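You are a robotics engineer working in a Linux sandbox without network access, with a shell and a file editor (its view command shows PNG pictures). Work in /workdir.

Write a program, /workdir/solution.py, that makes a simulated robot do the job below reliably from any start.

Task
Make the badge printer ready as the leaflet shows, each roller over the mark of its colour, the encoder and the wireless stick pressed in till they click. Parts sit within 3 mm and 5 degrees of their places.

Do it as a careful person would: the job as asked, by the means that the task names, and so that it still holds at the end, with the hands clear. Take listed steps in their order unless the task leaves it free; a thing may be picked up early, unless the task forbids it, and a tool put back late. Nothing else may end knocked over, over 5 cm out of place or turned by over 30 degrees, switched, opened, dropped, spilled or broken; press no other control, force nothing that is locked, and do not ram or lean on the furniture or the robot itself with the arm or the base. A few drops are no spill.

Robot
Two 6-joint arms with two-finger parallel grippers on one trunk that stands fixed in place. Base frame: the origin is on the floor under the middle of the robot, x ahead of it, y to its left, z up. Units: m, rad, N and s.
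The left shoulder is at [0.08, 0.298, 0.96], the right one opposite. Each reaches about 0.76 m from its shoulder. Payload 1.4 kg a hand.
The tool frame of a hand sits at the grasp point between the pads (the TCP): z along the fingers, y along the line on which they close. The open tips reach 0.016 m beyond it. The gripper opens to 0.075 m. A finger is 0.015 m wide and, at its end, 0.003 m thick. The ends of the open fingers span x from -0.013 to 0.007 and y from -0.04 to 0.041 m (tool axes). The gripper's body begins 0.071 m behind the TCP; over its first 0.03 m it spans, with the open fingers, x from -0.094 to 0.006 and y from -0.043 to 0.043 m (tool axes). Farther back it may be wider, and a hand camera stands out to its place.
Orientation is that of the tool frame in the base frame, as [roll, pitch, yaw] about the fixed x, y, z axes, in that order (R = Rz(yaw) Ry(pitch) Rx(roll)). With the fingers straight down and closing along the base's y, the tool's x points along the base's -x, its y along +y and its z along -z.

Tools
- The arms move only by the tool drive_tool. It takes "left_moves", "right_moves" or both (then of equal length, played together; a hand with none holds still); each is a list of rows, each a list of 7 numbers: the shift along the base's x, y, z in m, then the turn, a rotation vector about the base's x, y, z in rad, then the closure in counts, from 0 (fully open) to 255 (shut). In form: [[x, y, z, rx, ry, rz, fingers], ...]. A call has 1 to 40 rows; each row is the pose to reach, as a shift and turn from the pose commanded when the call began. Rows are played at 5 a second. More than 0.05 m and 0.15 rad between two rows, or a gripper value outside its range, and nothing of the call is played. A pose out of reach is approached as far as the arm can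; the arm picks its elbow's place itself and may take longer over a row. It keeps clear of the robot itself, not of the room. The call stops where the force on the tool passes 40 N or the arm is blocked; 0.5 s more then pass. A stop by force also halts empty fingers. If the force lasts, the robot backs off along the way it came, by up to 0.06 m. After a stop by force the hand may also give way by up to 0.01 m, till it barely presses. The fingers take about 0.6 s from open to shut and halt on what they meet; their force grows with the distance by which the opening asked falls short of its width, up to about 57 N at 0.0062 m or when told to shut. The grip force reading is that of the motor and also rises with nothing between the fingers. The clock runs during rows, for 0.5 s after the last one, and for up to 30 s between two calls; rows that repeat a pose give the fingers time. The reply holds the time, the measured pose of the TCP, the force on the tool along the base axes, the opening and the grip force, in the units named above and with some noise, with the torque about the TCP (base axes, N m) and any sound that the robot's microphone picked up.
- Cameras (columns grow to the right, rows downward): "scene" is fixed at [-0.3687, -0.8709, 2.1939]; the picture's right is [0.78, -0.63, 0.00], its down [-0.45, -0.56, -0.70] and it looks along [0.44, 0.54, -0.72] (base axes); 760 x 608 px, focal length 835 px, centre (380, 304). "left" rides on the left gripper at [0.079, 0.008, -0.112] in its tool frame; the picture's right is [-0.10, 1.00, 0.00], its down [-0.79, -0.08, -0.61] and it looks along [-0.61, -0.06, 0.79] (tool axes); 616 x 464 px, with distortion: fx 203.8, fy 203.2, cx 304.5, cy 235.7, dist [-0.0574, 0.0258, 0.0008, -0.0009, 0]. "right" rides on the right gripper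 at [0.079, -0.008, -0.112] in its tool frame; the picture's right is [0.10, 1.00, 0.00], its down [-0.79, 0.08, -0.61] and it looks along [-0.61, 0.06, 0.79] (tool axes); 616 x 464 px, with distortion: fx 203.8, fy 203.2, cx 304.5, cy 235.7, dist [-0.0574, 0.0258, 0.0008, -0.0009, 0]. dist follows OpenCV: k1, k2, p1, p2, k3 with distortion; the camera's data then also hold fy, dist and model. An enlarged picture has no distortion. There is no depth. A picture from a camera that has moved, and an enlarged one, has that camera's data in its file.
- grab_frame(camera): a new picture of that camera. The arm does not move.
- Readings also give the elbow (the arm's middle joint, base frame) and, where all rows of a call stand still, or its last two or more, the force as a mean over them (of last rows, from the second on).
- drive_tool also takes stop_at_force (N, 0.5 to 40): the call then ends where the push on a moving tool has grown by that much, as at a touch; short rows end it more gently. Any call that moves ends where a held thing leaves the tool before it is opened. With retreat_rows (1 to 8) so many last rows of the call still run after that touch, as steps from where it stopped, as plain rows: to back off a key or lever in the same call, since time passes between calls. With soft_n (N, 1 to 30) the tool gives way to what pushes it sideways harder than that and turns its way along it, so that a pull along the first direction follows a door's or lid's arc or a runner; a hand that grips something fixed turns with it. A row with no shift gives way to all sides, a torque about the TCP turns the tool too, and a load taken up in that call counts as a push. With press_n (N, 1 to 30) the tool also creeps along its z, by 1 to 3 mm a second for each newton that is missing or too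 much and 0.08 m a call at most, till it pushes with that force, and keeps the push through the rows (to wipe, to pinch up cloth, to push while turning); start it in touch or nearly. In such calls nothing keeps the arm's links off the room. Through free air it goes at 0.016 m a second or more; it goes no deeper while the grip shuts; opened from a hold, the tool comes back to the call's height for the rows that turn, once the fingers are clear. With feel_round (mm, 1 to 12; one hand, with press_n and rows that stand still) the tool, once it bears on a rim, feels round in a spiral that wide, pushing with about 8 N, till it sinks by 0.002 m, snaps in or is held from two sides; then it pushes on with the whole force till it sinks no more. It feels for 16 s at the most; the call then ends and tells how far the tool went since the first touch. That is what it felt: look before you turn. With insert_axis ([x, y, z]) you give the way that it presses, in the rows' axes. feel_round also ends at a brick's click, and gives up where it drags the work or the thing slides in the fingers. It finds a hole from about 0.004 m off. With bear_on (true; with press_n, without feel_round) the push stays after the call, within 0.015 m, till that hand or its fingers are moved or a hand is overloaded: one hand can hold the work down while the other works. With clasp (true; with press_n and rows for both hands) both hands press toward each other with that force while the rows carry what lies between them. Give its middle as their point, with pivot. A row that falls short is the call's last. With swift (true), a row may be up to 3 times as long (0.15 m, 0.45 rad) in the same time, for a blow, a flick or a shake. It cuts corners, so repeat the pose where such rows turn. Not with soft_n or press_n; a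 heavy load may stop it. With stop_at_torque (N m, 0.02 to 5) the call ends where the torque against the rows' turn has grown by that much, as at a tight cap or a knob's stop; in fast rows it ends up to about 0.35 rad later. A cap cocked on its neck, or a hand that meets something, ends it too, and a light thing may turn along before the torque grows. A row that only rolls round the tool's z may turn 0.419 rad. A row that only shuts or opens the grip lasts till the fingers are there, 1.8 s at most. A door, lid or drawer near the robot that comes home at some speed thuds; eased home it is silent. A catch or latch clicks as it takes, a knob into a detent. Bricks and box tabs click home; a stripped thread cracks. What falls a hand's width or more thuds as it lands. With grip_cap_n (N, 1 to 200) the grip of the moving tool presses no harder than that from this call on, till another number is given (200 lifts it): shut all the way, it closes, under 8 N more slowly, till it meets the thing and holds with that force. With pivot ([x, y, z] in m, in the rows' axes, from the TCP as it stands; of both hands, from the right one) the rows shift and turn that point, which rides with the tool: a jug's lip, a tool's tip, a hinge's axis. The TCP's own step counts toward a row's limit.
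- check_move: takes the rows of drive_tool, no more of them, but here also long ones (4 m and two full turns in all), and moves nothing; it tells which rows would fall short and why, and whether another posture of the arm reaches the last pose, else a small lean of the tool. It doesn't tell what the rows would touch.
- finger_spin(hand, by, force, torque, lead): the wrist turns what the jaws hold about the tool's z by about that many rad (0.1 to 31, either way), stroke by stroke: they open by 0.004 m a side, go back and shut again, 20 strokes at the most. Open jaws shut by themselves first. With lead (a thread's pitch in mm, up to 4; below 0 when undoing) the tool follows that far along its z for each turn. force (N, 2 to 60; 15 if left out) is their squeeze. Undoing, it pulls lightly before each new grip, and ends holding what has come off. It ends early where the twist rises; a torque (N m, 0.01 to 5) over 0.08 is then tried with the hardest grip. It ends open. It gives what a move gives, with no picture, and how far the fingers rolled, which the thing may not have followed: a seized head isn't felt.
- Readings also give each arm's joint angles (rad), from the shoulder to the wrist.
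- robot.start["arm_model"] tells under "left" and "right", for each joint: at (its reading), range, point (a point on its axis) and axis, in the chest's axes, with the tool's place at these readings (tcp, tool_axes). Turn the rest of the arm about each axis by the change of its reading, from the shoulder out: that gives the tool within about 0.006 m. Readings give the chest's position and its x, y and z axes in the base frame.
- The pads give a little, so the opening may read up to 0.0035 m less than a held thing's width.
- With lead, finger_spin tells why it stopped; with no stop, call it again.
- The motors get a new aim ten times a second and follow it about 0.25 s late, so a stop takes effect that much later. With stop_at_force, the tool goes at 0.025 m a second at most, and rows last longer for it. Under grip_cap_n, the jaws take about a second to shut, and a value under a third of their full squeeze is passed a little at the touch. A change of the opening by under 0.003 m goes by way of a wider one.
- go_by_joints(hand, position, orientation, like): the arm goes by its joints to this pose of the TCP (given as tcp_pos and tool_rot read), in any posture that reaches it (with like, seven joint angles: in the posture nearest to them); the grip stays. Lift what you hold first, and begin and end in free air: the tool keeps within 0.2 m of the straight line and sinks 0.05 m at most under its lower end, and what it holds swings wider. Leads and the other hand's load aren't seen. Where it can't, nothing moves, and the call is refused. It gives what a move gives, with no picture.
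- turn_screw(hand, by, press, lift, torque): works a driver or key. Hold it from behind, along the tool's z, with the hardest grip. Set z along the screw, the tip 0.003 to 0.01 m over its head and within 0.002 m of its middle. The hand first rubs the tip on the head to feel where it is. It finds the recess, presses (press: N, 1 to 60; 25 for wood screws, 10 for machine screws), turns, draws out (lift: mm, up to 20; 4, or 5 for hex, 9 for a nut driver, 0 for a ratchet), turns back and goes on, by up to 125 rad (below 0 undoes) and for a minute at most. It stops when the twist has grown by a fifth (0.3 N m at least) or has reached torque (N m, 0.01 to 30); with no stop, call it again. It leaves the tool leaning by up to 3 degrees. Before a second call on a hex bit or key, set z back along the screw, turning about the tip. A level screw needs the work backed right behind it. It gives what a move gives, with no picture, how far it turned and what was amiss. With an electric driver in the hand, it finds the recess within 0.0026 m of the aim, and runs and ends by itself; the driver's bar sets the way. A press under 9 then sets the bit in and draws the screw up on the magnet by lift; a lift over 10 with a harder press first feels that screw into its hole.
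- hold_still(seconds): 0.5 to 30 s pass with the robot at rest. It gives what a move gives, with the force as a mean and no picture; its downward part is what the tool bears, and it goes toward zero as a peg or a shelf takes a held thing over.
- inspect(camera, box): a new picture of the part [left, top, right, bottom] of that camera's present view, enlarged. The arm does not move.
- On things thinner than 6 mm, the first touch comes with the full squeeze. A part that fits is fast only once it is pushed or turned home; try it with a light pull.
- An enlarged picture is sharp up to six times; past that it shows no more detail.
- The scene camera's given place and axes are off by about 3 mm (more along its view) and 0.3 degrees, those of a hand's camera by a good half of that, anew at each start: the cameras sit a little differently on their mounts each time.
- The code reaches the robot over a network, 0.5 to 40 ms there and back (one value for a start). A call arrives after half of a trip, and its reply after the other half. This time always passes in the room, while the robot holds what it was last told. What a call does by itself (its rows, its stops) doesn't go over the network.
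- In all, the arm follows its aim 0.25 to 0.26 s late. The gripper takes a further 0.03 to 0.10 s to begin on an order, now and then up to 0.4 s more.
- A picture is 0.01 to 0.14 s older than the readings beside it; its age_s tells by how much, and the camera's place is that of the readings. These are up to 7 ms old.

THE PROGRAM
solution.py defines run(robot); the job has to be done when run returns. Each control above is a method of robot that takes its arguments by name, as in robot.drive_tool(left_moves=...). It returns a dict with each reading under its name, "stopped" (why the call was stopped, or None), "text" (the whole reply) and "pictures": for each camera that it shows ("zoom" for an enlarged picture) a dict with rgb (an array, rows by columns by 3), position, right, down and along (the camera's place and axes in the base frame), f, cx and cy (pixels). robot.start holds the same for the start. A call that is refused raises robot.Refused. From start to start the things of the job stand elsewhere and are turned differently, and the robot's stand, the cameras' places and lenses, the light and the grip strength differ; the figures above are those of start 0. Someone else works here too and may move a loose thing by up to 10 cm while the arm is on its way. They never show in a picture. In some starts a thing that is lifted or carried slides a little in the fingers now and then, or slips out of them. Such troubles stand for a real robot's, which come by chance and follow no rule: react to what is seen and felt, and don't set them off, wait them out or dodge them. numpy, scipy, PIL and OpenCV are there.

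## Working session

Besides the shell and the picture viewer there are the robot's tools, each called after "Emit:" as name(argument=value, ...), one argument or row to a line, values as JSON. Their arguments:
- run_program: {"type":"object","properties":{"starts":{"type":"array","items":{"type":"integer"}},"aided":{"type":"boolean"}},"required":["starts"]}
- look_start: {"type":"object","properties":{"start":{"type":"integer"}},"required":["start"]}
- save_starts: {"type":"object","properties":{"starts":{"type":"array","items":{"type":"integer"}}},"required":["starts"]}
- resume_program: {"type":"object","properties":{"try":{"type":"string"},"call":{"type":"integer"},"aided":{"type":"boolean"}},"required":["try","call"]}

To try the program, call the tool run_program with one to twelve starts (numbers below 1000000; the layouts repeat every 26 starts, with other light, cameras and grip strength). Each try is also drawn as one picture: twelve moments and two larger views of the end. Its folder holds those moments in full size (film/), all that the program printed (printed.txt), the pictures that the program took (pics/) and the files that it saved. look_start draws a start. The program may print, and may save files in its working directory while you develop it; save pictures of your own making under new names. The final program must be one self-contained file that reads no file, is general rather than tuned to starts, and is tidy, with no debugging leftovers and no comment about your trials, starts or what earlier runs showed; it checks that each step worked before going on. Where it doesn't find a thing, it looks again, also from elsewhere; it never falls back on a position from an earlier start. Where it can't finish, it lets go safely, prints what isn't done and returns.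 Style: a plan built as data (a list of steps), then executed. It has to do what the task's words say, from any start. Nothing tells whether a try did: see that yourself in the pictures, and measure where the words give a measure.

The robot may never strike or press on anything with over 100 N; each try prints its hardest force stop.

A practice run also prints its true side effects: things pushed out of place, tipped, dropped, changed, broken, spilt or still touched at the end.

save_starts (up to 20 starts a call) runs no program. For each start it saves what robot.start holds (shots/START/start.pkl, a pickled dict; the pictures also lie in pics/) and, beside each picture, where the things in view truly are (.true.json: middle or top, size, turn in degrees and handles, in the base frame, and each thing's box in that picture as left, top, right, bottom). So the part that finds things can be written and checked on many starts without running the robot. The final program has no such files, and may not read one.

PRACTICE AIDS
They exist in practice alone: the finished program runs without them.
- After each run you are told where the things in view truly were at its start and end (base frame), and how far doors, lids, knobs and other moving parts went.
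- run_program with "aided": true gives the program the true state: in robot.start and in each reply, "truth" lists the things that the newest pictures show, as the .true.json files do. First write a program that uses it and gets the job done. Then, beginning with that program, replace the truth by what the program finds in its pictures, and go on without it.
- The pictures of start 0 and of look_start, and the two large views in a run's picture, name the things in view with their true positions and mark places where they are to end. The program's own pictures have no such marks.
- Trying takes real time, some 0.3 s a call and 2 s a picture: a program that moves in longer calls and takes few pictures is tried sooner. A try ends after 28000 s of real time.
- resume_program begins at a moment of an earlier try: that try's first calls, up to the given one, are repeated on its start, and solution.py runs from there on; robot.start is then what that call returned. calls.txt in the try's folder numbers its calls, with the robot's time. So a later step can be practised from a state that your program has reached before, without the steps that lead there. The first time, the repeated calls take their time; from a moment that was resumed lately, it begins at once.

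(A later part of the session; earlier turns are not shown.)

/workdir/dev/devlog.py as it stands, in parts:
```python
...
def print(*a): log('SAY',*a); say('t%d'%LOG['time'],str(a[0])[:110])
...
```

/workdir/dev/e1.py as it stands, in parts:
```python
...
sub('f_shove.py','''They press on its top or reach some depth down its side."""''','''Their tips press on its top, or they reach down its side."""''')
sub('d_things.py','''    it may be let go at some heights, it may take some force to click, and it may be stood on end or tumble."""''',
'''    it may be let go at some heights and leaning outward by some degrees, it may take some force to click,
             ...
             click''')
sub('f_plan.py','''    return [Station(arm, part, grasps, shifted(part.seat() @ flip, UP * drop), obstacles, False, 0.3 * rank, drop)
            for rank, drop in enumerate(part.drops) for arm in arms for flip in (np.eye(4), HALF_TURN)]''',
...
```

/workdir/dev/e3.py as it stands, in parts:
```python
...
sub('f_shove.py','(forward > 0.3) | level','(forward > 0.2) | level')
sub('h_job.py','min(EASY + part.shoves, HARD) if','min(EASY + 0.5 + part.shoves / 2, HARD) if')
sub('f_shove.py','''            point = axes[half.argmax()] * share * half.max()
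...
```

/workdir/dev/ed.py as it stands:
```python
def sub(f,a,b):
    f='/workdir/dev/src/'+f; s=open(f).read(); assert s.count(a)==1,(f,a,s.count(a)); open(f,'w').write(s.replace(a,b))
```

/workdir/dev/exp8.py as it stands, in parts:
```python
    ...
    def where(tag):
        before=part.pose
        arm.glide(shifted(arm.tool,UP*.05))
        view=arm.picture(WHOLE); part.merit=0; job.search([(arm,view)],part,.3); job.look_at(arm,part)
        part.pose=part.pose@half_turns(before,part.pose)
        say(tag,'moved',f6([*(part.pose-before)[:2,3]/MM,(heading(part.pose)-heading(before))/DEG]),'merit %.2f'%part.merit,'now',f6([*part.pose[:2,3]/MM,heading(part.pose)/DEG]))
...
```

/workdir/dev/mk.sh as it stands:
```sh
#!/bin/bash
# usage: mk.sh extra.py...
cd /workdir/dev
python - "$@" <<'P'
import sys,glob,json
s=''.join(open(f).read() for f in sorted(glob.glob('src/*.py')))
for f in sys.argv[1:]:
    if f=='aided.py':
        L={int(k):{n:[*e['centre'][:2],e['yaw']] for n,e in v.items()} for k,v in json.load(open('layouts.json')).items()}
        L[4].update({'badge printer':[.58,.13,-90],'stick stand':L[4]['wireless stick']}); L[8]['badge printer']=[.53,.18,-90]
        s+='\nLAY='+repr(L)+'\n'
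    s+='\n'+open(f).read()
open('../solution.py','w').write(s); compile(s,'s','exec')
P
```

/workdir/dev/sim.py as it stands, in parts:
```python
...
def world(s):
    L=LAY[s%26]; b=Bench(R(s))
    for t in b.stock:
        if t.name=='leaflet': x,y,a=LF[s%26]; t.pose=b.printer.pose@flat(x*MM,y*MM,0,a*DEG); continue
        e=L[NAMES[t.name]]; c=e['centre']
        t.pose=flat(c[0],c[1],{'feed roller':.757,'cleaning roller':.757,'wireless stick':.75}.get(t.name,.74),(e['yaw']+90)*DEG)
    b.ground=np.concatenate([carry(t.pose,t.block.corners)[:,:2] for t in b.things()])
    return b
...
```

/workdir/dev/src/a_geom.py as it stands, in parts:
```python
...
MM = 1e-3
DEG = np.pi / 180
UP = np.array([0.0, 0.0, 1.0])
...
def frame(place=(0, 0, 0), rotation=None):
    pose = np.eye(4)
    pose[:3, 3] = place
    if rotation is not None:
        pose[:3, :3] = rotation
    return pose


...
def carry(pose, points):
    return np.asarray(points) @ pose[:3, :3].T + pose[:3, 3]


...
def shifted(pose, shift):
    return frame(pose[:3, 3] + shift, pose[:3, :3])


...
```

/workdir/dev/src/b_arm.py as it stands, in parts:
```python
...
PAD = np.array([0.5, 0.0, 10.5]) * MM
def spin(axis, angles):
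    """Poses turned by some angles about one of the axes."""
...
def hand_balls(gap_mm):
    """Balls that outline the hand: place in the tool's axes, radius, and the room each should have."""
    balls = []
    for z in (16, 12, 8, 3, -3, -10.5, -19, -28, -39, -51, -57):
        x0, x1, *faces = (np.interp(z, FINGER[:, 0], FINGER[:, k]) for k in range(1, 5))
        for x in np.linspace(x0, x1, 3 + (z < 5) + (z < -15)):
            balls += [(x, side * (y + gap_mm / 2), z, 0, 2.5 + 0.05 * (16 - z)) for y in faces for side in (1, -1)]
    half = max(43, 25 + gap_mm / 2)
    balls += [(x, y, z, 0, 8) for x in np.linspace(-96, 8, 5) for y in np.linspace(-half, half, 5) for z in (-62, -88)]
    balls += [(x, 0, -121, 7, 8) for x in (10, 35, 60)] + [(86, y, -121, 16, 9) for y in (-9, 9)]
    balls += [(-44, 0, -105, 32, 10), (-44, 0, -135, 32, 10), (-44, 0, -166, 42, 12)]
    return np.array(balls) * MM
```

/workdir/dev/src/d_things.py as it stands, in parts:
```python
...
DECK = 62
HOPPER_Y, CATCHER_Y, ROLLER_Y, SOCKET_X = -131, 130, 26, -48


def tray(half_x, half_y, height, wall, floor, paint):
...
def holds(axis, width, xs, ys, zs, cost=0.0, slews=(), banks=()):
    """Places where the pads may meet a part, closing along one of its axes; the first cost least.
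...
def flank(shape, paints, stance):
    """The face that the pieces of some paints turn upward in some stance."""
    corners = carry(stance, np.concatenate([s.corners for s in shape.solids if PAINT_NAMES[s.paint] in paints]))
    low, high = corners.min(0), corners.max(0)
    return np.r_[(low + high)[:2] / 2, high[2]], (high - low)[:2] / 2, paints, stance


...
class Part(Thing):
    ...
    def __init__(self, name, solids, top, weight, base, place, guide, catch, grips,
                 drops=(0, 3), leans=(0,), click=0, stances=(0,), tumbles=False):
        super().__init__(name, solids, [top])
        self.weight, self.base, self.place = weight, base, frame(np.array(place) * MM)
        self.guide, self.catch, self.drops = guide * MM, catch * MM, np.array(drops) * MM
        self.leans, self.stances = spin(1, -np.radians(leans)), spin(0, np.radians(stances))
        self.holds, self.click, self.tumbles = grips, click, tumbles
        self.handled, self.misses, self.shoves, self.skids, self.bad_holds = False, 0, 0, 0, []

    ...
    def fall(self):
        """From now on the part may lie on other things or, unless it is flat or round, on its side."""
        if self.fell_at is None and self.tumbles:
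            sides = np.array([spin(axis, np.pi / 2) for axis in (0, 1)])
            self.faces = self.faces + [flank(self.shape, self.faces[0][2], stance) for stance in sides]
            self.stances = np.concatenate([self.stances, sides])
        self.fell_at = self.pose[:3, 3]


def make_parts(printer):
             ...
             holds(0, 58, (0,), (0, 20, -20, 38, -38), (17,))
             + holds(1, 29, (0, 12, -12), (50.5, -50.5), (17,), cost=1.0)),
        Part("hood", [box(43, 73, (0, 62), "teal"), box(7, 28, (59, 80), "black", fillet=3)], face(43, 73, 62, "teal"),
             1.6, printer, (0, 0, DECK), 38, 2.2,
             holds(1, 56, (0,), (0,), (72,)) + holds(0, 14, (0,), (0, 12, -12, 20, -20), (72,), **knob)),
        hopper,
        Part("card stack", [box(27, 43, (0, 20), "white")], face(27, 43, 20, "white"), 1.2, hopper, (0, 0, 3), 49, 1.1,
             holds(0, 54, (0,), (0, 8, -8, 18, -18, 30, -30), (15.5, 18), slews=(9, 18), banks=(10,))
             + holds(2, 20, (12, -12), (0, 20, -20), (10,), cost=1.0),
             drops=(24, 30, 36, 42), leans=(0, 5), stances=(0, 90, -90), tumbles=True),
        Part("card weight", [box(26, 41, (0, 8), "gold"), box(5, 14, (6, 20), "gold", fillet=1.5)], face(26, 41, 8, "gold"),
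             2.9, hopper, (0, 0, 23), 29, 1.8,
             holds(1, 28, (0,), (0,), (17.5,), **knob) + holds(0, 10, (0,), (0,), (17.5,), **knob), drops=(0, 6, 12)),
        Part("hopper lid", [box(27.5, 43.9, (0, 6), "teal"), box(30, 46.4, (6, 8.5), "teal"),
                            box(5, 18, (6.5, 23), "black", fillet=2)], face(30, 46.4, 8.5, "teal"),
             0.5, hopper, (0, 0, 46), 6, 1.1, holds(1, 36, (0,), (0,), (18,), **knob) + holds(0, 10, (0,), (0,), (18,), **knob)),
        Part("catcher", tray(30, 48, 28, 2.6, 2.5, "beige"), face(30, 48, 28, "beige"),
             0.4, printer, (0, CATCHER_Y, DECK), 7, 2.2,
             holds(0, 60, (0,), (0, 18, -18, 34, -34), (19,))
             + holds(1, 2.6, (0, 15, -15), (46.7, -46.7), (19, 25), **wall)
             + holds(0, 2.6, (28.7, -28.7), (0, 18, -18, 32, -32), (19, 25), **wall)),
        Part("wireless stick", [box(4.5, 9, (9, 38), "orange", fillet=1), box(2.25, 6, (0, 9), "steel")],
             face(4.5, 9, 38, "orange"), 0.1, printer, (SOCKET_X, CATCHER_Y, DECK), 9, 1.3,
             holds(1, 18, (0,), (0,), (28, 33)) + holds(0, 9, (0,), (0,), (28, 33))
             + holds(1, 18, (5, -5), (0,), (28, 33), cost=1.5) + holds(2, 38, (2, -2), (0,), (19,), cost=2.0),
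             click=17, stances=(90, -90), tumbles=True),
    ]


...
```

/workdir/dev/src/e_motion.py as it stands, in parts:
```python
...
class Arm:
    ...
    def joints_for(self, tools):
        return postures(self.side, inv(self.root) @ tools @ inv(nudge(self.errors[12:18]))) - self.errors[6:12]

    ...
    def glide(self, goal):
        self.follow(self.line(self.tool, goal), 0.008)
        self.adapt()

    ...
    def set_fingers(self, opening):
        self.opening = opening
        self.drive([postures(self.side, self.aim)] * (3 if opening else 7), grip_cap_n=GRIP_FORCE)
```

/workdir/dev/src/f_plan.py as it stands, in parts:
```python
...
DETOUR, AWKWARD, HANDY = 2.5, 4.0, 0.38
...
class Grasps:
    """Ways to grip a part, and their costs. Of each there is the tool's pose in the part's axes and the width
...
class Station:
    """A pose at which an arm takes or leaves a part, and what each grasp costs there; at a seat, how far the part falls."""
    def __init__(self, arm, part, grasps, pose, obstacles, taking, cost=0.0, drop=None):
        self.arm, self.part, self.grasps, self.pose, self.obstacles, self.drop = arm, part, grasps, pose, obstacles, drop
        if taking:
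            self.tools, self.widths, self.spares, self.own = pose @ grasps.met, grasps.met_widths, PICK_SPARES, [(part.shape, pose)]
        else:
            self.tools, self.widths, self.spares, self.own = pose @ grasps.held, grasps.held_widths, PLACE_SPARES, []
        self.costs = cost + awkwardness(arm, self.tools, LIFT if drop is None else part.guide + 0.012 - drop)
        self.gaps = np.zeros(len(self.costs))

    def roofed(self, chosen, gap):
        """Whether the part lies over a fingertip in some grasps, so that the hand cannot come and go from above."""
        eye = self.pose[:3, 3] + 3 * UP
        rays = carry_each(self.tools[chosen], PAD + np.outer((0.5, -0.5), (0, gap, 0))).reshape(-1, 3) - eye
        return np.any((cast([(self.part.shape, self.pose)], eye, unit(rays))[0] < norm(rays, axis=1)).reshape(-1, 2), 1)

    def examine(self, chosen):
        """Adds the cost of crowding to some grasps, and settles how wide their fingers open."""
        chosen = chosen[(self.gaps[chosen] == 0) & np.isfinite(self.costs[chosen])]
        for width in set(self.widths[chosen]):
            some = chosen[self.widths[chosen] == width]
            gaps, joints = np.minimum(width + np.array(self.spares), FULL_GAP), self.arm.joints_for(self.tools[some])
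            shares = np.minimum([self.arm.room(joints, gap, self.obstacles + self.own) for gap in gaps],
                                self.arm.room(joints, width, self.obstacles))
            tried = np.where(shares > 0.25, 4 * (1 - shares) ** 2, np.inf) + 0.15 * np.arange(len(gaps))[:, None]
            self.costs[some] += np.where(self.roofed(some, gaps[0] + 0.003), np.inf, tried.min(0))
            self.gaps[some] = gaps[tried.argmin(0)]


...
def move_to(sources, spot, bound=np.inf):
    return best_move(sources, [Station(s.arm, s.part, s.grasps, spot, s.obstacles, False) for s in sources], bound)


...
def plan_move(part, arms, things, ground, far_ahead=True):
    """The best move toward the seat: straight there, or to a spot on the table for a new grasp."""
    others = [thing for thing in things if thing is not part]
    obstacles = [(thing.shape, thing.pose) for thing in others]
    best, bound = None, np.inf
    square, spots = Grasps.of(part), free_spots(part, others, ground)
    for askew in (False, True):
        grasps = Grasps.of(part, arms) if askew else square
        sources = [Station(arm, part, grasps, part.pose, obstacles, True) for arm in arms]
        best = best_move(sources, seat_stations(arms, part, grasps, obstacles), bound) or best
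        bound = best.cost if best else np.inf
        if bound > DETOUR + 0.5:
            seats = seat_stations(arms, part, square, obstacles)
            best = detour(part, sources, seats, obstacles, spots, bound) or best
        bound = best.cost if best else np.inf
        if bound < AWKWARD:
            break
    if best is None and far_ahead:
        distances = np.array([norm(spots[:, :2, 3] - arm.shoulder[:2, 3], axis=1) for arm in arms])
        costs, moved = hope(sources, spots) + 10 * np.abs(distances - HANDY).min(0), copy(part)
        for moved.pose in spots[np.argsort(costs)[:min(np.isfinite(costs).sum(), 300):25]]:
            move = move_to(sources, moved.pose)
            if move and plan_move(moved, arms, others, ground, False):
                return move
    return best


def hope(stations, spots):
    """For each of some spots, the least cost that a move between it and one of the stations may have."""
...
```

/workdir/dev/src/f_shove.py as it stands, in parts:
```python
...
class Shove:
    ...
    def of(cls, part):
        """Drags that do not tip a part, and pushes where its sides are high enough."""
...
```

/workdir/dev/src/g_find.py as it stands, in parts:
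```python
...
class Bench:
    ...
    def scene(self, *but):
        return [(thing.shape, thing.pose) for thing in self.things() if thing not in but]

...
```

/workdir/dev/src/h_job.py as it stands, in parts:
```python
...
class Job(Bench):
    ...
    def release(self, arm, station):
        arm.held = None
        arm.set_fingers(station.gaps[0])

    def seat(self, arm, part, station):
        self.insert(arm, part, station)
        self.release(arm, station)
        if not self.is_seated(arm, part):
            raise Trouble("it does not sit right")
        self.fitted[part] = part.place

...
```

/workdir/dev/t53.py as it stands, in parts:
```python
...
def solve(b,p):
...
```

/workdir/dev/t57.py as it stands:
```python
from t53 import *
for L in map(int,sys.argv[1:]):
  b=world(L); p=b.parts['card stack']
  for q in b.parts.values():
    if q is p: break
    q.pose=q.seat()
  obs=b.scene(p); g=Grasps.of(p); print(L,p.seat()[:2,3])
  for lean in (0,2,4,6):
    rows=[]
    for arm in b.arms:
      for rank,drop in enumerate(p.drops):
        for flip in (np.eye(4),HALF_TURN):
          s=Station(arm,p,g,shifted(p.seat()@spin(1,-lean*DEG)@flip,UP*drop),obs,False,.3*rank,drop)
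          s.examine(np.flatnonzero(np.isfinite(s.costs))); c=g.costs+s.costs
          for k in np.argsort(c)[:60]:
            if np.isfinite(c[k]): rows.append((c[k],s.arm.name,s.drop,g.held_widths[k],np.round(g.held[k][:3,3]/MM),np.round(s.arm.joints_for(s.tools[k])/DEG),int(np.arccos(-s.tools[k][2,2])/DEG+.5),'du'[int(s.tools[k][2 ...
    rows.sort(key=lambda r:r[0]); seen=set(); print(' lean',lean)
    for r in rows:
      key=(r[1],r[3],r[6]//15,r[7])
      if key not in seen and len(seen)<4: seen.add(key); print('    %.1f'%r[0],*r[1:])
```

```bash
cd /workdir/dev; cp -r src src_bak7; grep -a -l STAND /workdir/runs/*/log.txt | tail; cat > e5.py <<'E'
from ed import sub
sub('d_things.py','''drops=(0, 3), leans=(0,), click=0, stances=(0,), tumbles=False):''','''drops=(0, 3), leans=(0,), click=0, stances=(LEVEL,), tumbles=False):''')
sub('d_things.py','''        self.leans, self.stances = spin(1, -np.radians(leans)), spin(0, np.radians(stances))
''','''        self.leans, self.stances = spin(1, -np.radians(leans)), list(stances)
''')
sub('d_things.py','''            sides = np.array([spin(axis, np.pi / 2) for axis in (0, 1)])
            self.faces = self.faces + [flank(self.shape, self.faces[0][2], stance) for stance in sides]
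            self.stances = np.concatenate([self.stances, sides])
''','''            sides = [ON_END[0], ON_SIDE[0]]
            self.faces = self.faces + [flank(self.shape, self.faces[0][2], stance) for stance in sides]
            self.stances += [side for side in sides if not any(side is stance for stance in self.stances)]
''')
sub('d_things.py','''HOPPER_Y, CATCHER_Y, ROLLER_Y, SOCKET_X = -131, 130, 26, -48
''','''HOPPER_Y, CATCHER_Y, ROLLER_Y, SOCKET_X = -131, 130, 26, -48
LEVEL, (ON_END, ON_SIDE) = np.eye(4), ([spin(axis, angle) for angle in (np.pi / 2, -np.pi / 2)] for axis in (0, 1))
''')
sub('d_things.py','''             + holds(2, 20, (12, -12), (0, 20, -20), (10,), cost=1.0),
             drops=(24, 30, 36, 42), leans=(0, 5), stances=(0, 90, -90), tumbles=True),''','''             + holds(2, 20, (12, -12), (0, 20, -20), (10,), cost=1.0) + holds(2, 20, (21, -21), (0, 3, -3), (10,), cost=1.5),
             drops=(24, 30, 36, 42), leans=(0, 5), stances=[LEVEL, *ON_END, *ON_SIDE], tumbles=True),''')
sub('d_things.py','click=17, stances=(90, -90), tumbles','click=17, stances=ON_END, tumbles')
sub('f_plan.py','''        self.gaps = np.zeros(len(self.costs))
''','''        self.gaps, self.under = np.zeros(len(self.costs)), np.zeros(len(self.costs), bool)
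''')
sub('f_plan.py','''            self.costs[some] += np.where(self.roofed(some, gaps[0] + 0.003), np.inf, tried.min(0))
''','''            self.under[some] = self.roofed(some, gaps[0] + 0.003)
            self.costs[some] += tried.min(0) + np.where(self.under[some], 1.0 if self.drop else np.inf, 0)
''')
sub('h_job.py','''        arm.set_fingers(station.gaps[0])
''','''        arm.set_fingers(station.gaps[0])
        if station.under[0]:
            arm.glide(arm.tool @ frame((0, 0, -0.022)))
''')
E
python e5.py; cat lib.py | head -20; python t57.py 21 23 | grep -v '^ lean [246]' | head -40
```

```text
/workdir/runs/023_start56/log.txt
/workdir/runs/023_start57/log.txt
/workdir/runs/023_start61/log.txt
/workdir/runs/023_start64/log.txt
/workdir/runs/024_start67/log.txt
/workdir/runs/028_start111/log.txt
import glob,json,pickle,os,sys,time
_d=os.path.dirname(os.path.abspath(__file__))
for _f in sorted(glob.glob(_d+'/src/*.py')): exec(compile(open(_f).read(),_f,'exec'))
from mont import mont
np.set_printoptions(precision=2,suppress=True,linewidth=170)
def loadpic(path):
    p=json.load(open(path[:-4]+'.json')); p['rgb']=cv2.imread(path)[...,::-1].copy(); return p
def draw(view,items,others=(),k=1,gain=1.0,col=None):
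    im=np.clip(view.rgb[...,::-1]*gain,0,255).astype(np.uint8)
    im=cv2.resize(im,None,fx=k,fy=k,interpolation=cv2.INTER_CUBIC)
    for i,(sh,T) in enumerate(items):
        s=Strokes(view,sh,T,[x for j,x in enumerate(items) if j!=i]+list(others))
        for a,t,l in zip(s.at,s.tangent,s.length):
            p=((a-t*l*.25+.5)*k-.5)*16;q=((a+t*l*.25+.5)*k-.5)*16
            cv2.line(im,tuple(int(x) for x in p),tuple(int(x) for x in q),col or [(0,255,0),(255,0,255),(0,255,255),(255,255,0)][i%4],1,cv2.LINE_AA,4)
    return im
21 [ 0.63 -0.15]
 lean 0
    4.0 left 0.024 0.02 [22. -0. 10.] [-47.  83.  44. -37. -47. -90.] 90 d
    4.2 left 0.024 0.02 [30. -5. 10.] [-47.  81.  49. -40. -17.  90.] 90 u
    4.7 right 0.024 0.02 [22. -0. 10.] [ 27.  65.  93. -68.  27. -90.] 90 d
    4.8 right 0.03 0.02 [21. -6. 10.] [ 29.  65.  89. -64.  64.  90.] 90 u
    4.3 left 0.03 0.02 [30. -5. 10.] [-47.  82.  49. -42. -17.  92.] 92 u
    4.6 left 0.036000000000000004 0.02 [22. -0. 10.] [-47.  83.  44. -40. -47. -88.] 92 d
    6.0 right 0.036000000000000004 0.02 [29. -3. 10.] [ 30.  66.  88. -69.  70.  87.] 92 u
    6.1 right 0.036000000000000004 0.02 [22. 18. 10.] [ 27.  65.  89. -67.  37. -91.] 92 d
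    4.5 left 0.03 0.02 [30. -5. 10.] [-47.  83.  47. -44. -17.  93.] 93 u
    5.2 left 0.036000000000000004 0.02 [22. -0. 10.] [-47.  85.  42. -43. -47. -86.] 94 d
    6.9 right 0.036000000000000004 0.02 [24. 10. 10.] [ -1.  68.  83. -66. -76. -90.] 91 u
    4.7 left 0.036000000000000004 0.02 [30. -5. 10.] [-47.  84.  46. -46. -17.  95.] 95 u
    7.9 right 0.036000000000000004 0.02 [24. 10. 10.] [ -1.  69.  82. -68. -76. -89.] 92 u
23 [ 0.58 -0.2 ]
 lean 0
    4.2 left 0.024 0.02 [22. -0. 10.] [-54.  85.  40. -35. -54. -90.] 90 d
    4.3 left 0.024 0.02 [30. -5. 10.] [-54.  83.  45. -38. -24.  90.] 90 u
    6.5 right 0.03 0.02 [26.  9. 10.] [-10.  66.  85. -62. -70.  90.] 90 u
    4.4 left 0.03 0.02 [30. -5. 10.] [-54.  83.  45. -40. -24.  92.] 92 u
    4.9 left 0.036000000000000004 0.02 [22. -0. 10.] [-54.  85.  40. -38. -54. -87.] 92 d
    5.0 right 0.042 0.054 [-0. 23. 26.] [ -2.  67.  26.  86. -40.  87.] 40 u
    5.1 right 0.042 0.054 [-0. 22. 25.] [ -3.  69.  26.  86. -45.  86.] 45 u
    3.4 right 0.042 0.054 [-0.  2. 24.] [ -2.  63.  30.  84. -30.  87.] 30 u
    3.5 right 0.042 0.054 [-0.  3. 25.] [ -1.  62.  30.  85. -25.  89.] 25 u
    4.0 right 0.036000000000000004 0.054 [ 0.  6. 24.] [  2.  60.  30.  84. -40. -87.] 40 d
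    4.0 right 0.036000000000000004 0.054 [ 0.  7. 23.] [  1.  61.  30.  85. -45. -89.] 45 d
    2.1 right 0.024 0.054 [-0. -5. 27.] [  6.  56.  37.  78. -29. -84.] 31 d
    2.2 right 0.042 0.054 [-0. -4. 25.] [ -0.  58.  36.  81. -20.  90.] 21 u
    2.2 right 0.042 0.054 [-0. -6. 24.] [ -3.  60.  35.  80. -30.  86.] 31 u
    2.3 right 0.024 0.054 [-0. -4. 25.] [  7.  56.  36.  78. -24. -82.] 26 d
```

```bash
cd /workdir/dev; python - <<'E'
from ed import sub
sub('b_arm.py','for z in (16, 12, 8, 3, -3, -10.5, -19, -28, -39, -51, -57):','for z in (16, 13, 10, 7, 4, 1, -2, -5, -8, -11, -19, -28, -39, -51, -57):')
E
cat > t61.py <<'E'
from t53 import *
for L in map(int,sys.argv[1:]):
  b=world(L); p=b.parts['card stack']
  for q in b.parts.values():
    if q is p: break
    q.pose=q.seat()
  p.holds=holds(2,20,(18,-18,20,-20,22,-22),(0,3,-3,6,-6),(10,),cost=0); p.holds=[(*h[:3],0,h[4]) for h in p.holds]
  obs=b.scene(p); g=Grasps.of(p); print(L,p.seat()[:2,3]); rows=[]
  for arm in b.arms:
    for drop in (.018,.024):
          s=Station(arm,p,g,shifted(p.seat(),UP*drop),obs,False,0,drop)
          s.examine(np.flatnonzero(np.isfinite(s.costs))); c=g.costs+s.costs
          for k in np.argsort(c)[:40]:
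            if np.isfinite(c[k]): rows.append((c[k],s.arm.name,s.drop,s.gaps[k],np.round(carry(g.held[k],PAD)/MM),np.round(s.arm.joints_for(s.tools[k])/DEG),'dir%.0f'%(np.arctan2(s.tools[k][1,2],s.tools[k][0,2])/DEG),'cam+y' if s.tools[k][1,0]>0 else 'cam-y'))
  rows.sort(key=lambda r:r[0]); seen=set()
  for r in rows:
      key=(r[1],r[2],r[4][0],r[-1])
      if key not in seen: seen.add(key); print('    %.1f'%r[0],*r[1:])
E
python t61.py 21 23 15
```

```text
21 [ 0.63 -0.15]
    2.8 left 0.024 0.025 [-22.   0.  10.] [-48.  83.  44. -37. -23.  90.] dir-25 cam+y
    2.8 left 0.024 0.025 [-20.   0.  10.] [-48.  83.  44. -37. -23.  90.] dir-25 cam+y
    2.9 left 0.024 0.028999999999999998 [-22.  -6.  10.] [-49.  85.  40. -35. -54. -90.] dir5 cam-y
    3.2 left 0.024 0.028999999999999998 [-20.  -6.  10.] [-48.  83.  45. -37. -48. -90.] dir0 cam-y
    3.2 left 0.018 0.025 [-22.  -3.  10.] [-49.  86.  40. -36. -54. -90.] dir5 cam-y
    3.2 left 0.024 0.025 [-18.  -3.  10.] [-47.  82.  47. -39. -17.  90.] dir-30 cam+y
    3.3 left 0.024 0.028999999999999998 [-18.  -6.  10.] [-49.  86.  38. -34. -54. -90.] dir5 cam-y
    3.3 left 0.018 0.025 [-22.   3.  10.] [-50.  86.  39. -35. -30.  90.] dir-20 cam+y
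    3.4 left 0.018 0.025 [-20.  -6.  10.] [-48.  84.  44. -38. -48. -90.] dir0 cam-y
    3.4 right 0.024 0.023 [-22.  -3.  10.] [ 29.  65.  92. -67.  64.  90.] dir-35 cam+y
    3.4 right 0.024 0.025 [-20.  -3.  10.] [ 29.  65.  91. -67.  64.  90.] dir-35 cam+y
    3.6 left 0.018 0.025 [-18.  -6.  10.] [-49.  87.  37. -34. -54. -90.] dir5 cam-y
    3.9 right 0.024 0.025 [-18.  -3.  10.] [ 29.  65.  91. -66.  64.  90.] dir-35 cam+y
    4.1 left 0.018 0.025 [-20.   3.  10.] [-49.  87.  38. -34. -29.  90.] dir-20 cam+y
    4.9 right 0.024 0.028999999999999998 [-22.  -6.  10.] [ 28.  65.  93. -68.  33. -90.] dir-5 cam-y
    5.1 right 0.018 0.025 [-22.  -6.  10.] [ 28.  66.  93. -69.  33. -90.] dir-5 cam-y
    5.6 left 0.018 0.025 [-18.   3.  10.] [-50.  91.  28. -29. -35.  90.] dir-15 cam+y
23 [ 0.58 -0.2 ]
    2.8 left 0.024 0.023 [-22.  -3.  10.] [-53.  81.  49. -40. -18.  90.] dir-35 cam+y
    2.9 left 0.024 0.025 [-20.  -3.  10.] [-53.  81.  49. -40. -18.  90.] dir-35 cam+y
    3.3 left 0.024 0.025 [-18.  -3.  10.] [-54.  84.  43. -36. -24.  90.] dir-30 cam+y
    3.4 left 0.024 0.028999999999999998 [-22.  -6.  10.] [-55.  85.  41. -35. -55. -90.] dir0 cam-y
    3.4 left 0.024 0.028999999999999998 [-20.  -6.  10.] [-55.  85.  40. -35. -55. -90.] dir0 cam-y
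    3.6 left 0.018 0.025 [-22.  -6.  10.] [-55.  86.  40. -35. -55. -90.] dir0 cam-y
    3.7 left 0.018 0.025 [-20.  -6.  10.] [-55.  86.  39. -35. -55. -90.] dir0 cam-y
    4.1 left 0.024 0.028999999999999998 [-18.  -6.  10.] [-56.  89.  31. -30. -61. -90.] dir5 cam-y
    4.5 left 0.018 0.025 [-22.   0.  10.] [-57.  90.  29. -30. -37.  90.] dir-20 cam+y
    4.5 left 0.018 0.025 [-18.  -6.  10.] [-56.  90.  30. -30. -61. -90.] dir5 cam-y
    5.0 left 0.018 0.025 [-20.   3.  10.] [-56.  90.  31. -30. -36.  90.] dir-20 cam+y
15 [ 0.63 -0.05]
    2.5 left 0.024 0.028999999999999998 [-22.   3.  10.] [-43.  73.  69. -52. -28.  90.] dir-15 cam+y
    2.5 left 0.024 0.028999999999999998 [-22.  -3.  10.] [-44.  74.  66. -50. -59. -90.] dir15 cam-y
    2.6 left 0.024 0.028999999999999998 [-20.   3.  10.] [-43.  73.  68. -51. -28.  90.] dir-15 cam+y
    2.6 left 0.024 0.028999999999999998 [-20.  -3.  10.] [-44.  74.  65. -49. -59. -90.] dir15 cam-y
    2.7 right 0.024 0.028999999999999998 [-22.   0.  10.] [ 36.  67.  85. -62.  56.  90.] dir-20 cam+y
    2.7 right 0.024 0.028999999999999998 [-22.  -6.  10.] [ 36.  67.  84. -62.  31. -90.] dir5 cam-y
    2.7 right 0.024 0.025 [-20.   0.  10.] [ 37.  68.  81. -60.  62.  90.] dir-25 cam+y
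    2.8 right 0.024 0.028999999999999998 [-20.  -3.  10.] [ 35.  67.  87. -63.  25. -90.] dir10 cam-y
    2.8 left 0.018 0.023 [-22.   3.  10.] [-43.  74.  68. -52. -28.  90.] dir-15 cam+y
    2.8 left 0.018 0.023 [-22.  -3.  10.] [-44.  75.  65. -50. -59. -90.] dir15 cam-y
    2.9 left 0.024 0.028999999999999998 [-18.  -6.  10.] [-41.  72.  71. -53. -46. -90.] dir5 cam-y
    2.9 left 0.024 0.028999999999999998 [-18.   6.  10.] [-45.  77.  59. -46. -40.  90.] dir-5 cam+y
    2.9 right 0.024 0.028999999999999998 [-18.  -6.  10.] [ 36.  68.  83. -61.  31. -90.] dir5 cam-y
    2.9 left 0.018 0.023 [-20.   3.  10.] [-43.  74.  67. -52. -28.  90.] dir-15 cam+y
    2.9 left 0.018 0.023 [-20.  -3.  10.] [-44.  76.  64. -50. -59. -90.] dir15 cam-y
    3.0 right 0.018 0.023 [-22.   0.  10.] [ 36.  68.  85. -63.  56.  90.] dir-20 cam+y
    3.0 right 0.018 0.025 [-22.  -3.  10.] [ 37.  69.  83. -62.  32. -90.] dir5 cam-y
    3.0 left 0.018 0.025 [-18.   6.  10.] [-45.  78.  58. -46. -40.  90.] dir-5 cam+y
    3.0 left 0.018 0.025 [-18.  -6.  10.] [-41.  73.  71. -54. -46. -90.] dir5 cam-y
    3.1 right 0.018 0.025 [-18.  -6.  10.] [ 36.  69.  83. -62.  31. -90.] dir5 cam-y
    3.1 right 0.018 0.025 [-20.  -6.  10.] [ 36.  69.  83. -62.  31. -90.] dir5 cam-y
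    3.2 right 0.018 0.023 [-20.   3.  10.] [ 35.  68.  87. -64.  50.  90.] dir-15 cam+y
    3.2 right 0.024 0.025 [-18.  -3.  10.] [ 38.  70.  77. -57.  68.  90.] dir-30 cam+y
    3.6 right 0.018 0.025 [-18.   6.  10.] [ 31.  67.  90. -67.  36.  90.] dir-5 cam+y
```

```bash
cd /workdir/dev; python - <<'E'
from ed import sub
sub('d_things.py','holds(2, 20, (21, -21), (0, 3, -3), (10,), cost=1.5)','holds(2, 20, (20, -20), (0, 5, -5), (10,), cost=1.0)')
sub('f_plan.py','''        distances = np.array([norm(spots[:, :2, 3] - arm.shoulder[:2, 3], axis=1) for arm in arms])
        costs, moved = hope(sources, spots) + 10 * np.abs(distances - HANDY).min(0), copy(part)
        for moved.pose in spots[np.argsort(costs)[:min(np.isfinite(costs).sum(), 300):25]]:
            move = move_to(sources, moved.pose)
            if move and plan_move(moved, arms, others, ground, False):
                return move
    return best
''','''        moved = copy(part)
        for moved.pose in handy_spots(part, sources, spots):
            move = move_to(sources, moved.pose)
            if move and plan_move(moved, arms, others, ground, False):
                return move
    return best


def handy_spots(part, sources, spots):
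    """A few spots within easy reach to which a part may be taken, in each of its stances by turns."""
    distances = np.array([norm(spots[:, :2, 3] - source.arm.shoulder[:2, 3], axis=1) for source in sources])
    costs = hope(sources, spots) + 10 * np.abs(distances - HANDY).min(0)
    spots = spots[np.argsort(costs)[:np.isfinite(costs).sum()]]
    kinds = [spots[spots[:, 2, :3] @ stance[2, :3] > 0.9][::25] for stance in part.stances]
    return [kind[k] for k in range(12) for kind in kinds if k < len(kind)][:12]
''')
E
cat > t62.py <<'E'
from t53 import *
for L in map(int,sys.argv[1:]):
  b=world(L); p=b.parts['card stack']
  for q in b.parts.values():
    if q is p: break
    q.pose=q.seat()
  print(L,p.pose[:2,3],solve(b,p),flush=True)
E
export OMP_NUM_THREADS=1 OPENBLAS_NUM_THREADS=1; (python t62.py 21 24 > o1.txt 2>&1 &  python t62.py 23 15 16 > o2.txt 2>&1; wait); cat o1.txt o2.txt
```

```text
21 [ 0.48 -0.29] R9.0 w54 t40u/b92>t50d/b58 up1 + L5.1 w20 t50u/b95>t90u/b54 up2 59s
24 [ 0.39 -0.05] L5.1 w54 t40d/b99>t40d/b31 up2 47s
23 [ 0.38 -0.03] R3.8 w54 t25u/b80>t25u/b32 up2 14s
15 [ 0.57 -0.21] R7.8 w54 t40d/b87>t50u/b52 up1 + R4.2 w54 t0d/b56>t90d/b41 up2 88s
16 [ 0.72 -0.27] R10.8 w61 t55d/b42>t35u/b65 up1 skew + R4.4 w54 t5u/b51>t85d/b32 up2 90s
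```

```bash
cd /workdir/dev; ./mk.sh devlog.py
```

```text
(no output)
```

Emit:
run_program(
  starts=[21,23],
  aided=true,
)

```text
start 21: the program ran to its end; ended at 1214 s after 373 calls; force stops 0; side effects: printer cards on the floor; picture: runs/031_start21/film.png
truly, at the start (base frame, m): feed roller middle [0.498, 0.133, 0.757], turned -97.0 degrees; cleaning roller middle [0.504, 0.18, 0.757], turned -97.0 degrees; ribbon cassette middle [0.552, 0.349, 0.754], turned -110.0 degrees; printer hood middle [0.75, 0.368, 0.78], turned 98.0 degrees; card hopper middle [0.619, -0.377, 0.766], turned -77.0 degrees; blank card stack middle [0.484, -0.288, 0.75], turned 118.0 degrees; card weight middle [0.408, -0.117, 0.75], turned 96.0 degrees; hopper lid middle [0.489, -0.414, 0.751], turned -180.0 degrees; card catcher middle [0.728, -0.323, 0.754], turned -7.0 degrees; card encoder middle [0.401, 0.08, 0.75], turned 73.0 degrees; wireless stick middle [0.478, -0.009, 0.769], turned -102.0 degrees; roller rest middle [0.501, 0.156, 0.752], turned -97.0 degrees
truly, at the end (base frame, m): feed roller middle [0.63, 0.006, 0.815], turned -90.0 degrees; cleaning roller middle [0.631, -0.047, 0.815], turned -90.0 degrees; ribbon cassette middle [0.63, -0.02, 0.843], turned -90.0 degrees; printer hood middle [0.631, -0.021, 0.842], turned 90.0 degrees; card hopper middle [0.63, -0.151, 0.828], turned -90.0 degrees; blank card stack middle [0.289, -0.596, 0.01], turned -40.0 degrees; card weight middle [0.408, -0.117, 0.75], turned 96.0 degrees; hopper lid middle [0.489, -0.414, 0.751], turned -180.0 degrees; card catcher middle [0.728, -0.323, 0.754], turned -7.0 degrees; card encoder middle [0.63, -0.02, 0.812], turned 90.0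 degrees; wireless stick middle [0.478, -0.009, 0.769], turned -102.0 degrees
t510 card stack: it is not where it was
t642 card stack: it is not where it was
t718 card stack: it is not where it was
t791 card stack: it is not where it was
t864 card stack: it is not where it was
t936 card stack: it is not where it was
t1010 card stack: it is not where it was
t1077 card stack: it is not where it was
t1140 card stack: it is not where it was
t1204 card stack: it is not where it was
t1204 Stopped: too many attempts have failed. Not done: put the blank cards into the hopper; lay the weight on the c

start 23: the program ran to its end; ended at 2182 s after 948 calls; force stops 0; side effects: none; picture: runs/031_start23/film.png
truly, at the start (base frame, m): feed roller middle [0.44, 0.086, 0.757], turned -102.0 degrees; cleaning roller middle [0.45, 0.133, 0.757], turned -102.0 degrees; ribbon cassette middle [0.394, 0.361, 0.754], turned 107.0 degrees; printer hood middle [0.635, 0.254, 0.78], turned -164.0 degrees; card hopper middle [0.451, -0.298, 0.766], turned 76.0 degrees; blank card stack middle [0.382, -0.027, 0.75], turned -37.0 degrees; card weight middle [0.567, -0.378, 0.75], turned 127.0 degrees; hopper lid middle [0.519, -0.539, 0.751], turned -179.0 degrees; card catcher middle [0.724, -0.407, 0.754], turned -147.0 degrees; card encoder middle [0.482, 0.011, 0.75], turned 12.0 degrees; wireless stick middle [0.45, -0.193, 0.769], turned -79.0 degrees; stick stand middle [0.45, -0.193, 0.749], turned -79.0 degrees; badge printer middle [0.58, -0.07, 0.79], turned -90.0 degrees; roller rest middle [0.445, 0.109, 0.752], turned -102.0 degrees
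truly, at the end (base frame, m): feed roller middle [0.581, -0.043, 0.815], turned -90.0 degrees; cleaning roller middle [0.581, -0.096, 0.815], turned -90.0 degrees; ribbon cassette middle [0.58, -0.07, 0.843], turned 90.0 degrees; printer hood middle [0.581, -0.069, 0.842], turned 90.0 degrees; card hopper middle [0.581, -0.202, 0.828], turned 90.0 degrees; blank card stack middle [0.466, -0.096, 0.767], turned -93.0 degrees; card weight middle [0.567, -0.378, 0.75], turned 127.0 degrees; hopper lid middle [0.519, -0.539, 0.751], turned -179.0 degrees; card catcher middle [0.724, -0.407, 0.754], turned -147.0 degrees; card encoder middle [0.58, -0.07, 0.812], turned -91.0 degrees; wireless stick middle [0.45, -0.193, 0.769], turned -79.0 degrees; stick stand middle [0.45, -0.193, 0.749], turned -79.0 degrees
t371 hopper: it is not where it was
t868 card stack: it does not go in
t876 card stack: it slipped out of the fingers
t1533 card stack: it does not go in
t1559 card stack: it did not stay where it was put
t1651 card stack: there is no free way
t1714 card stack: it slipped out of the fingers
t1812 card stack: there is no free way
t1874 card stack: it slipped out of the fingers
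t1990 card stack: it did not stay where it was put
t2154 regrasp card stack
t2172 Stopped: too many attempts have failed. Not done: put the blank cards into the hopper; lay the weight on the c
```

```bash
cd /workdir/runs; grep -a -n -E 'PLAN|RELEASE|DONE|SAY|!!' 031_start21/log.txt | cut -c1-230 | sed -n 18,40p; echo; grep -a -n -E 'PLAN|RELEASE|DONE|SAY|!!' 031_start23/log.txt | cut -c1-230 | sed -n 22,80p
```

```text
350:RELEASE cost0.5 gap10 drop0.0 at[634.9 -142.3 1.0] wanted [636.1 -139.8 1.1]
378:DONE hopper True [0.4 0.2 -0.1 -0.1 0.0 -0.1] t403
379:PLAN card stack right cost9.0 w54 gap 72 tilt40u q[ 22  50  91  36  40 -98] -> tilt50d q[ -6  32 112  -8 -21 -18] to [530.3 -284.4 783.0] STAND c188 34.1s
391:RELEASE cost0.8 gap62 dropNone at[530.3 -284.4 -67.5] wanted [530.3 -284.4 -67.5]
402:PLAN card stack right cost5.3 w20 gap 38 tilt50u q[ 24  60  69  57  50 -84] -> tilt90d q[ 30  66  85 -58  70  92] to [635.5 -141.1 832.0]  c207 33.0s
408:SAY card stack: it is not where it was
476:PLAN card stack right cost4.6 w20 gap 38 tilt24d q[  8  45  52  78 -24 -81] -> tilt90d q[ 26  63  95 -66  51  91] to [634.9 -141.6 832.7]  c236 38.8s
483:SAY card stack: it is not where it was
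522:PLAN card stack right cost5.2 w20 gap 38 tilt62u q[ -5  54  70  63 -63  78] -> tilt90d q[ 27  66  91 -64  57  91] to [634.9 -141.8 826.8]  c252 33.4s
529:SAY card stack: it is not where it was
568:PLAN card stack right cost5.5 w20 gap 38 tilt27d q[ 22  29  85  41  -1 -70] -> tilt90d q[ 25  64  95 -68  20 -89] to [634.9 -141.8 826.8]  c269 32.9s
575:SAY card stack: it is not where it was
614:PLAN card stack right cost5.4 w20 gap 38 tilt26d q[ 23  31  83  42   3 -69] -> tilt90d q[ 25  64  95 -68  20 -89] to [634.9 -141.8 826.8]  c285 34.5s
621:SAY card stack: it is not where it was
659:PLAN card stack right cost5.2 w20 gap 38 tilt62u q[ -7  56  67  65 -62  72] -> tilt90d q[ 27  65  91 -64  57  91] to [634.9 -141.9 826.9]  c301 28.7s
666:SAY card stack: it is not where it was
706:PLAN card stack left cost5.3 w20 gap 38 tilt47d q[-46  49  54  28  12  50] -> tilt90d q[-45  77  55 -44  -5  90] to [635.2 -142.1 832.9]  c318 32.1s
713:SAY card stack: it is not where it was
714:   !! ['heard: thud']
753:PLAN card stack right cost5.9 w20 gap 38 tilt23d q[ 16  48  45  77 -19 -71] -> tilt90d q[ 18  59 103 -69  -6 -89] to [635.2 -142.3 838.9]  c335 26.3s
760:SAY card stack: it is not where it was
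797:PLAN card stack right cost6.8 w20 gap 38 tilt42u q[  1  50  63  59 -42  96] -> tilt90u q[  1  68  78 -55 -44  92] to [635.3 -142.4 838.9]  c351 28.2s
804:SAY card stack: it is not where it was

369:RELEASE cost0.1 gap10 drop0.0 at[588.0 -195.1 -179.2] wanted [587.6 -195.3 -179.2]
399:DONE hopper True [-0.5 0.1 -0.1 0.0 -0.0 -0.1] t444
400:PLAN card stack right cost8.8 w54 gap 72 tilt40d q[50 47 79 54 39 84] -> tilt50u q[ 16  56  77  56 -51  78] to [384.5 -14.5 783.0] STAND c214 32.3s
411:RELEASE cost0.5 gap62 dropNone at[384.5 -14.5 22.5] wanted [384.5 -14.5 22.5]
422:PLAN card stack left cost5.3 w20 gap 38 tilt50u q[-70  57  75  48 -51  89] -> tilt90d q[-53  79  52 -43 -13  91] to [588.1 -195.1 831.8]  c230 33.5s
435:RELEASE cost4.2 gap28 drop0.03 at[588.2 -195.1 0.7] wanted [588.1 -195.1 0.7]
834:SAY card stack: it does not go in
838:RELEASE cost8.2 gap28 dropNone at[459.5 -89.5 0.0] wanted [588.3 -198.4 0.1]
839:   !! ['heard: thud', 'stopped in row 27 (left hand): the held thing left the tool; the commanded pose is now the measured one']
840:SAY card stack: it slipped out of the fingers
874:PLAN card stack right cost11.7 w54 gap 72 tilt35d q[ 30  50  74  32 -25 -42] -> tilt55u q[ 19  58  75  53 -56  82] to [384.5 10.1 783.0] STAND c446 30.7s
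886:RELEASE cost0.6 gap62 dropNone at[384.5 10.1 -157.5] wanted [384.5 10.1 -157.5]
887:   !! ['the right forearm leant on something, up to 5 N']
893:   !! ['the right forearm leant on something, up to 14 N']
895:   !! ['the right forearm leant on something, up to 18 N']
897:   !! ['the right forearm leant on something, up to 16 N']
899:   !! ['the right forearm leant on something, up to 13 N']
902:PLAN card stack left cost7.6 w20 gap 38 tilt50u q[-70  54  80  46 -51  87] -> tilt90d q[-53  78  52 -43 -14  90] to [588.7 -194.5 832.2]  c464 37.2s
916:RELEASE cost4.2 gap28 drop0.03 at[588.6 -194.5 -179.6] wanted [588.7 -194.5 -179.6]
1572:SAY card stack: it does not go in
1576:RELEASE cost8.3 gap28 dropNone at[459.5 -89.9 180.0] wanted [583.2 -204.2 176.1]
1589:SAY card stack: it did not stay where it was put
1622:PLAN card stack right cost8.7 w20 gap 38 tilt25d q[ 26  48  64  58 -23 -63] -> tilt85d q[ 21  54 114 -69  45  90] to [587.7 -194.3 832.8]  c789 39.6s
1635:RELEASE cost4.5 gap28 drop0.03 at[587.6 -194.4 0.4] wanted [587.7 -194.3 0.4]
1636:SAY card stack: there is no free way
1640:RELEASE cost0.3 gap28 dropNone at[484.5 -64.9 180.0] wanted [480.5 -57.2 141.8]
1651:PLAN card stack right cost8.6 w20 gap 38 tilt25d q[ 25  48  65  57 -23 -64] -> tilt85d q[ 22  54 113 -68  46  90] to [587.5 -194.3 833.0]  c807 40.0s
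1661:   !! ['stopped in row 9 (right hand): the held thing left the tool; the commanded pose is now the measured one']
1662:SAY card stack: it slipped out of the fingers
1693:PLAN card stack right cost8.6 w20 gap 38 tilt25d q[ 25  48  65  57 -23 -64] -> tilt85d q[ 22  54 113 -68  46  90] to [587.0 -194.4 833.2]  c831 40.2s
1708:RELEASE cost4.4 gap28 drop0.024 at[587.0 -194.4 0.4] wanted [587.0 -194.4 0.4]
1709:SAY card stack: there is no free way
1713:RELEASE cost0.2 gap28 dropNone at[484.5 -64.9 180.0] wanted [481.7 -64.3 144.8]
1724:PLAN card stack right cost8.6 w20 gap 38 tilt25d q[ 25  48  66  57 -24 -65] -> tilt85d q[ 22  54 113 -68  46  90] to [587.4 -194.0 833.3]  c850 40.6s
1733:   !! ['stopped in row 11 (right hand): the held thing left the tool; the commanded pose is now the measured one']
1734:SAY card stack: it slipped out of the fingers
1765:PLAN card stack right cost14.0 w54 gap 72 tilt35d q[ 22  46  79  48 -35 -76] -> tilt55u q[ 18  58  75  54 -56  82] to [384.5 10.1 783.0] STAND c873 40.3s
1777:RELEASE cost0.6 gap62 dropNone at[384.5 10.1 -157.5] wanted [384.5 10.1 -157.5]
1783:   !! ['the right forearm leant on something, up to 15 N']
1785:   !! ['the right forearm leant on something, up to 15 N']
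1787:   !! ['the right forearm leant on something, up to 13 N']
1789:   !! ['the right forearm leant on something, up to 10 N']
1793:SAY card stack: it did not stay where it was put
1827:PLAN card stack right cost14.1 w54 gap 72 tilt35d q[ 25  46  78  55 -36 -88] -> tilt55u q[ 18  58  75  54 -56  82] to [384.5 10.1 783.0] STAND c903 25.7s
1840:RELEASE cost0.6 gap62 dropNone at[384.5 10.1 22.5] wanted [384.5 10.1 22.5]
1846:   !! ['the right forearm leant on something, up to 11 N']
1848:   !! ['the right forearm leant on something, up to 15 N']
1850:   !! ['the right forearm leant on something, up to 14 N']
1852:   !! ['the right forearm leant on something, up to 10 N']
1855:PLAN card stack left cost9.9 w20 gap 38 tilt55u q[-70  55  82  43 -55  88] -> tilt90d q[-54  80  50 -42 -19  90] to [587.5 -193.6 827.6]  c922 28.6s
1873:RELEASE cost8.1 gap28 dropNone at[459.5 -89.9 0.0] wanted [587.5 -193.6 0.4]
1885:SAY Stopped: too many attempts have failed. Not done: put the blank cards into the hopper; lay the weight on the cards; put the lid on the hopper; stand the catcher in its place; press the wireless stick in till it clicks
```

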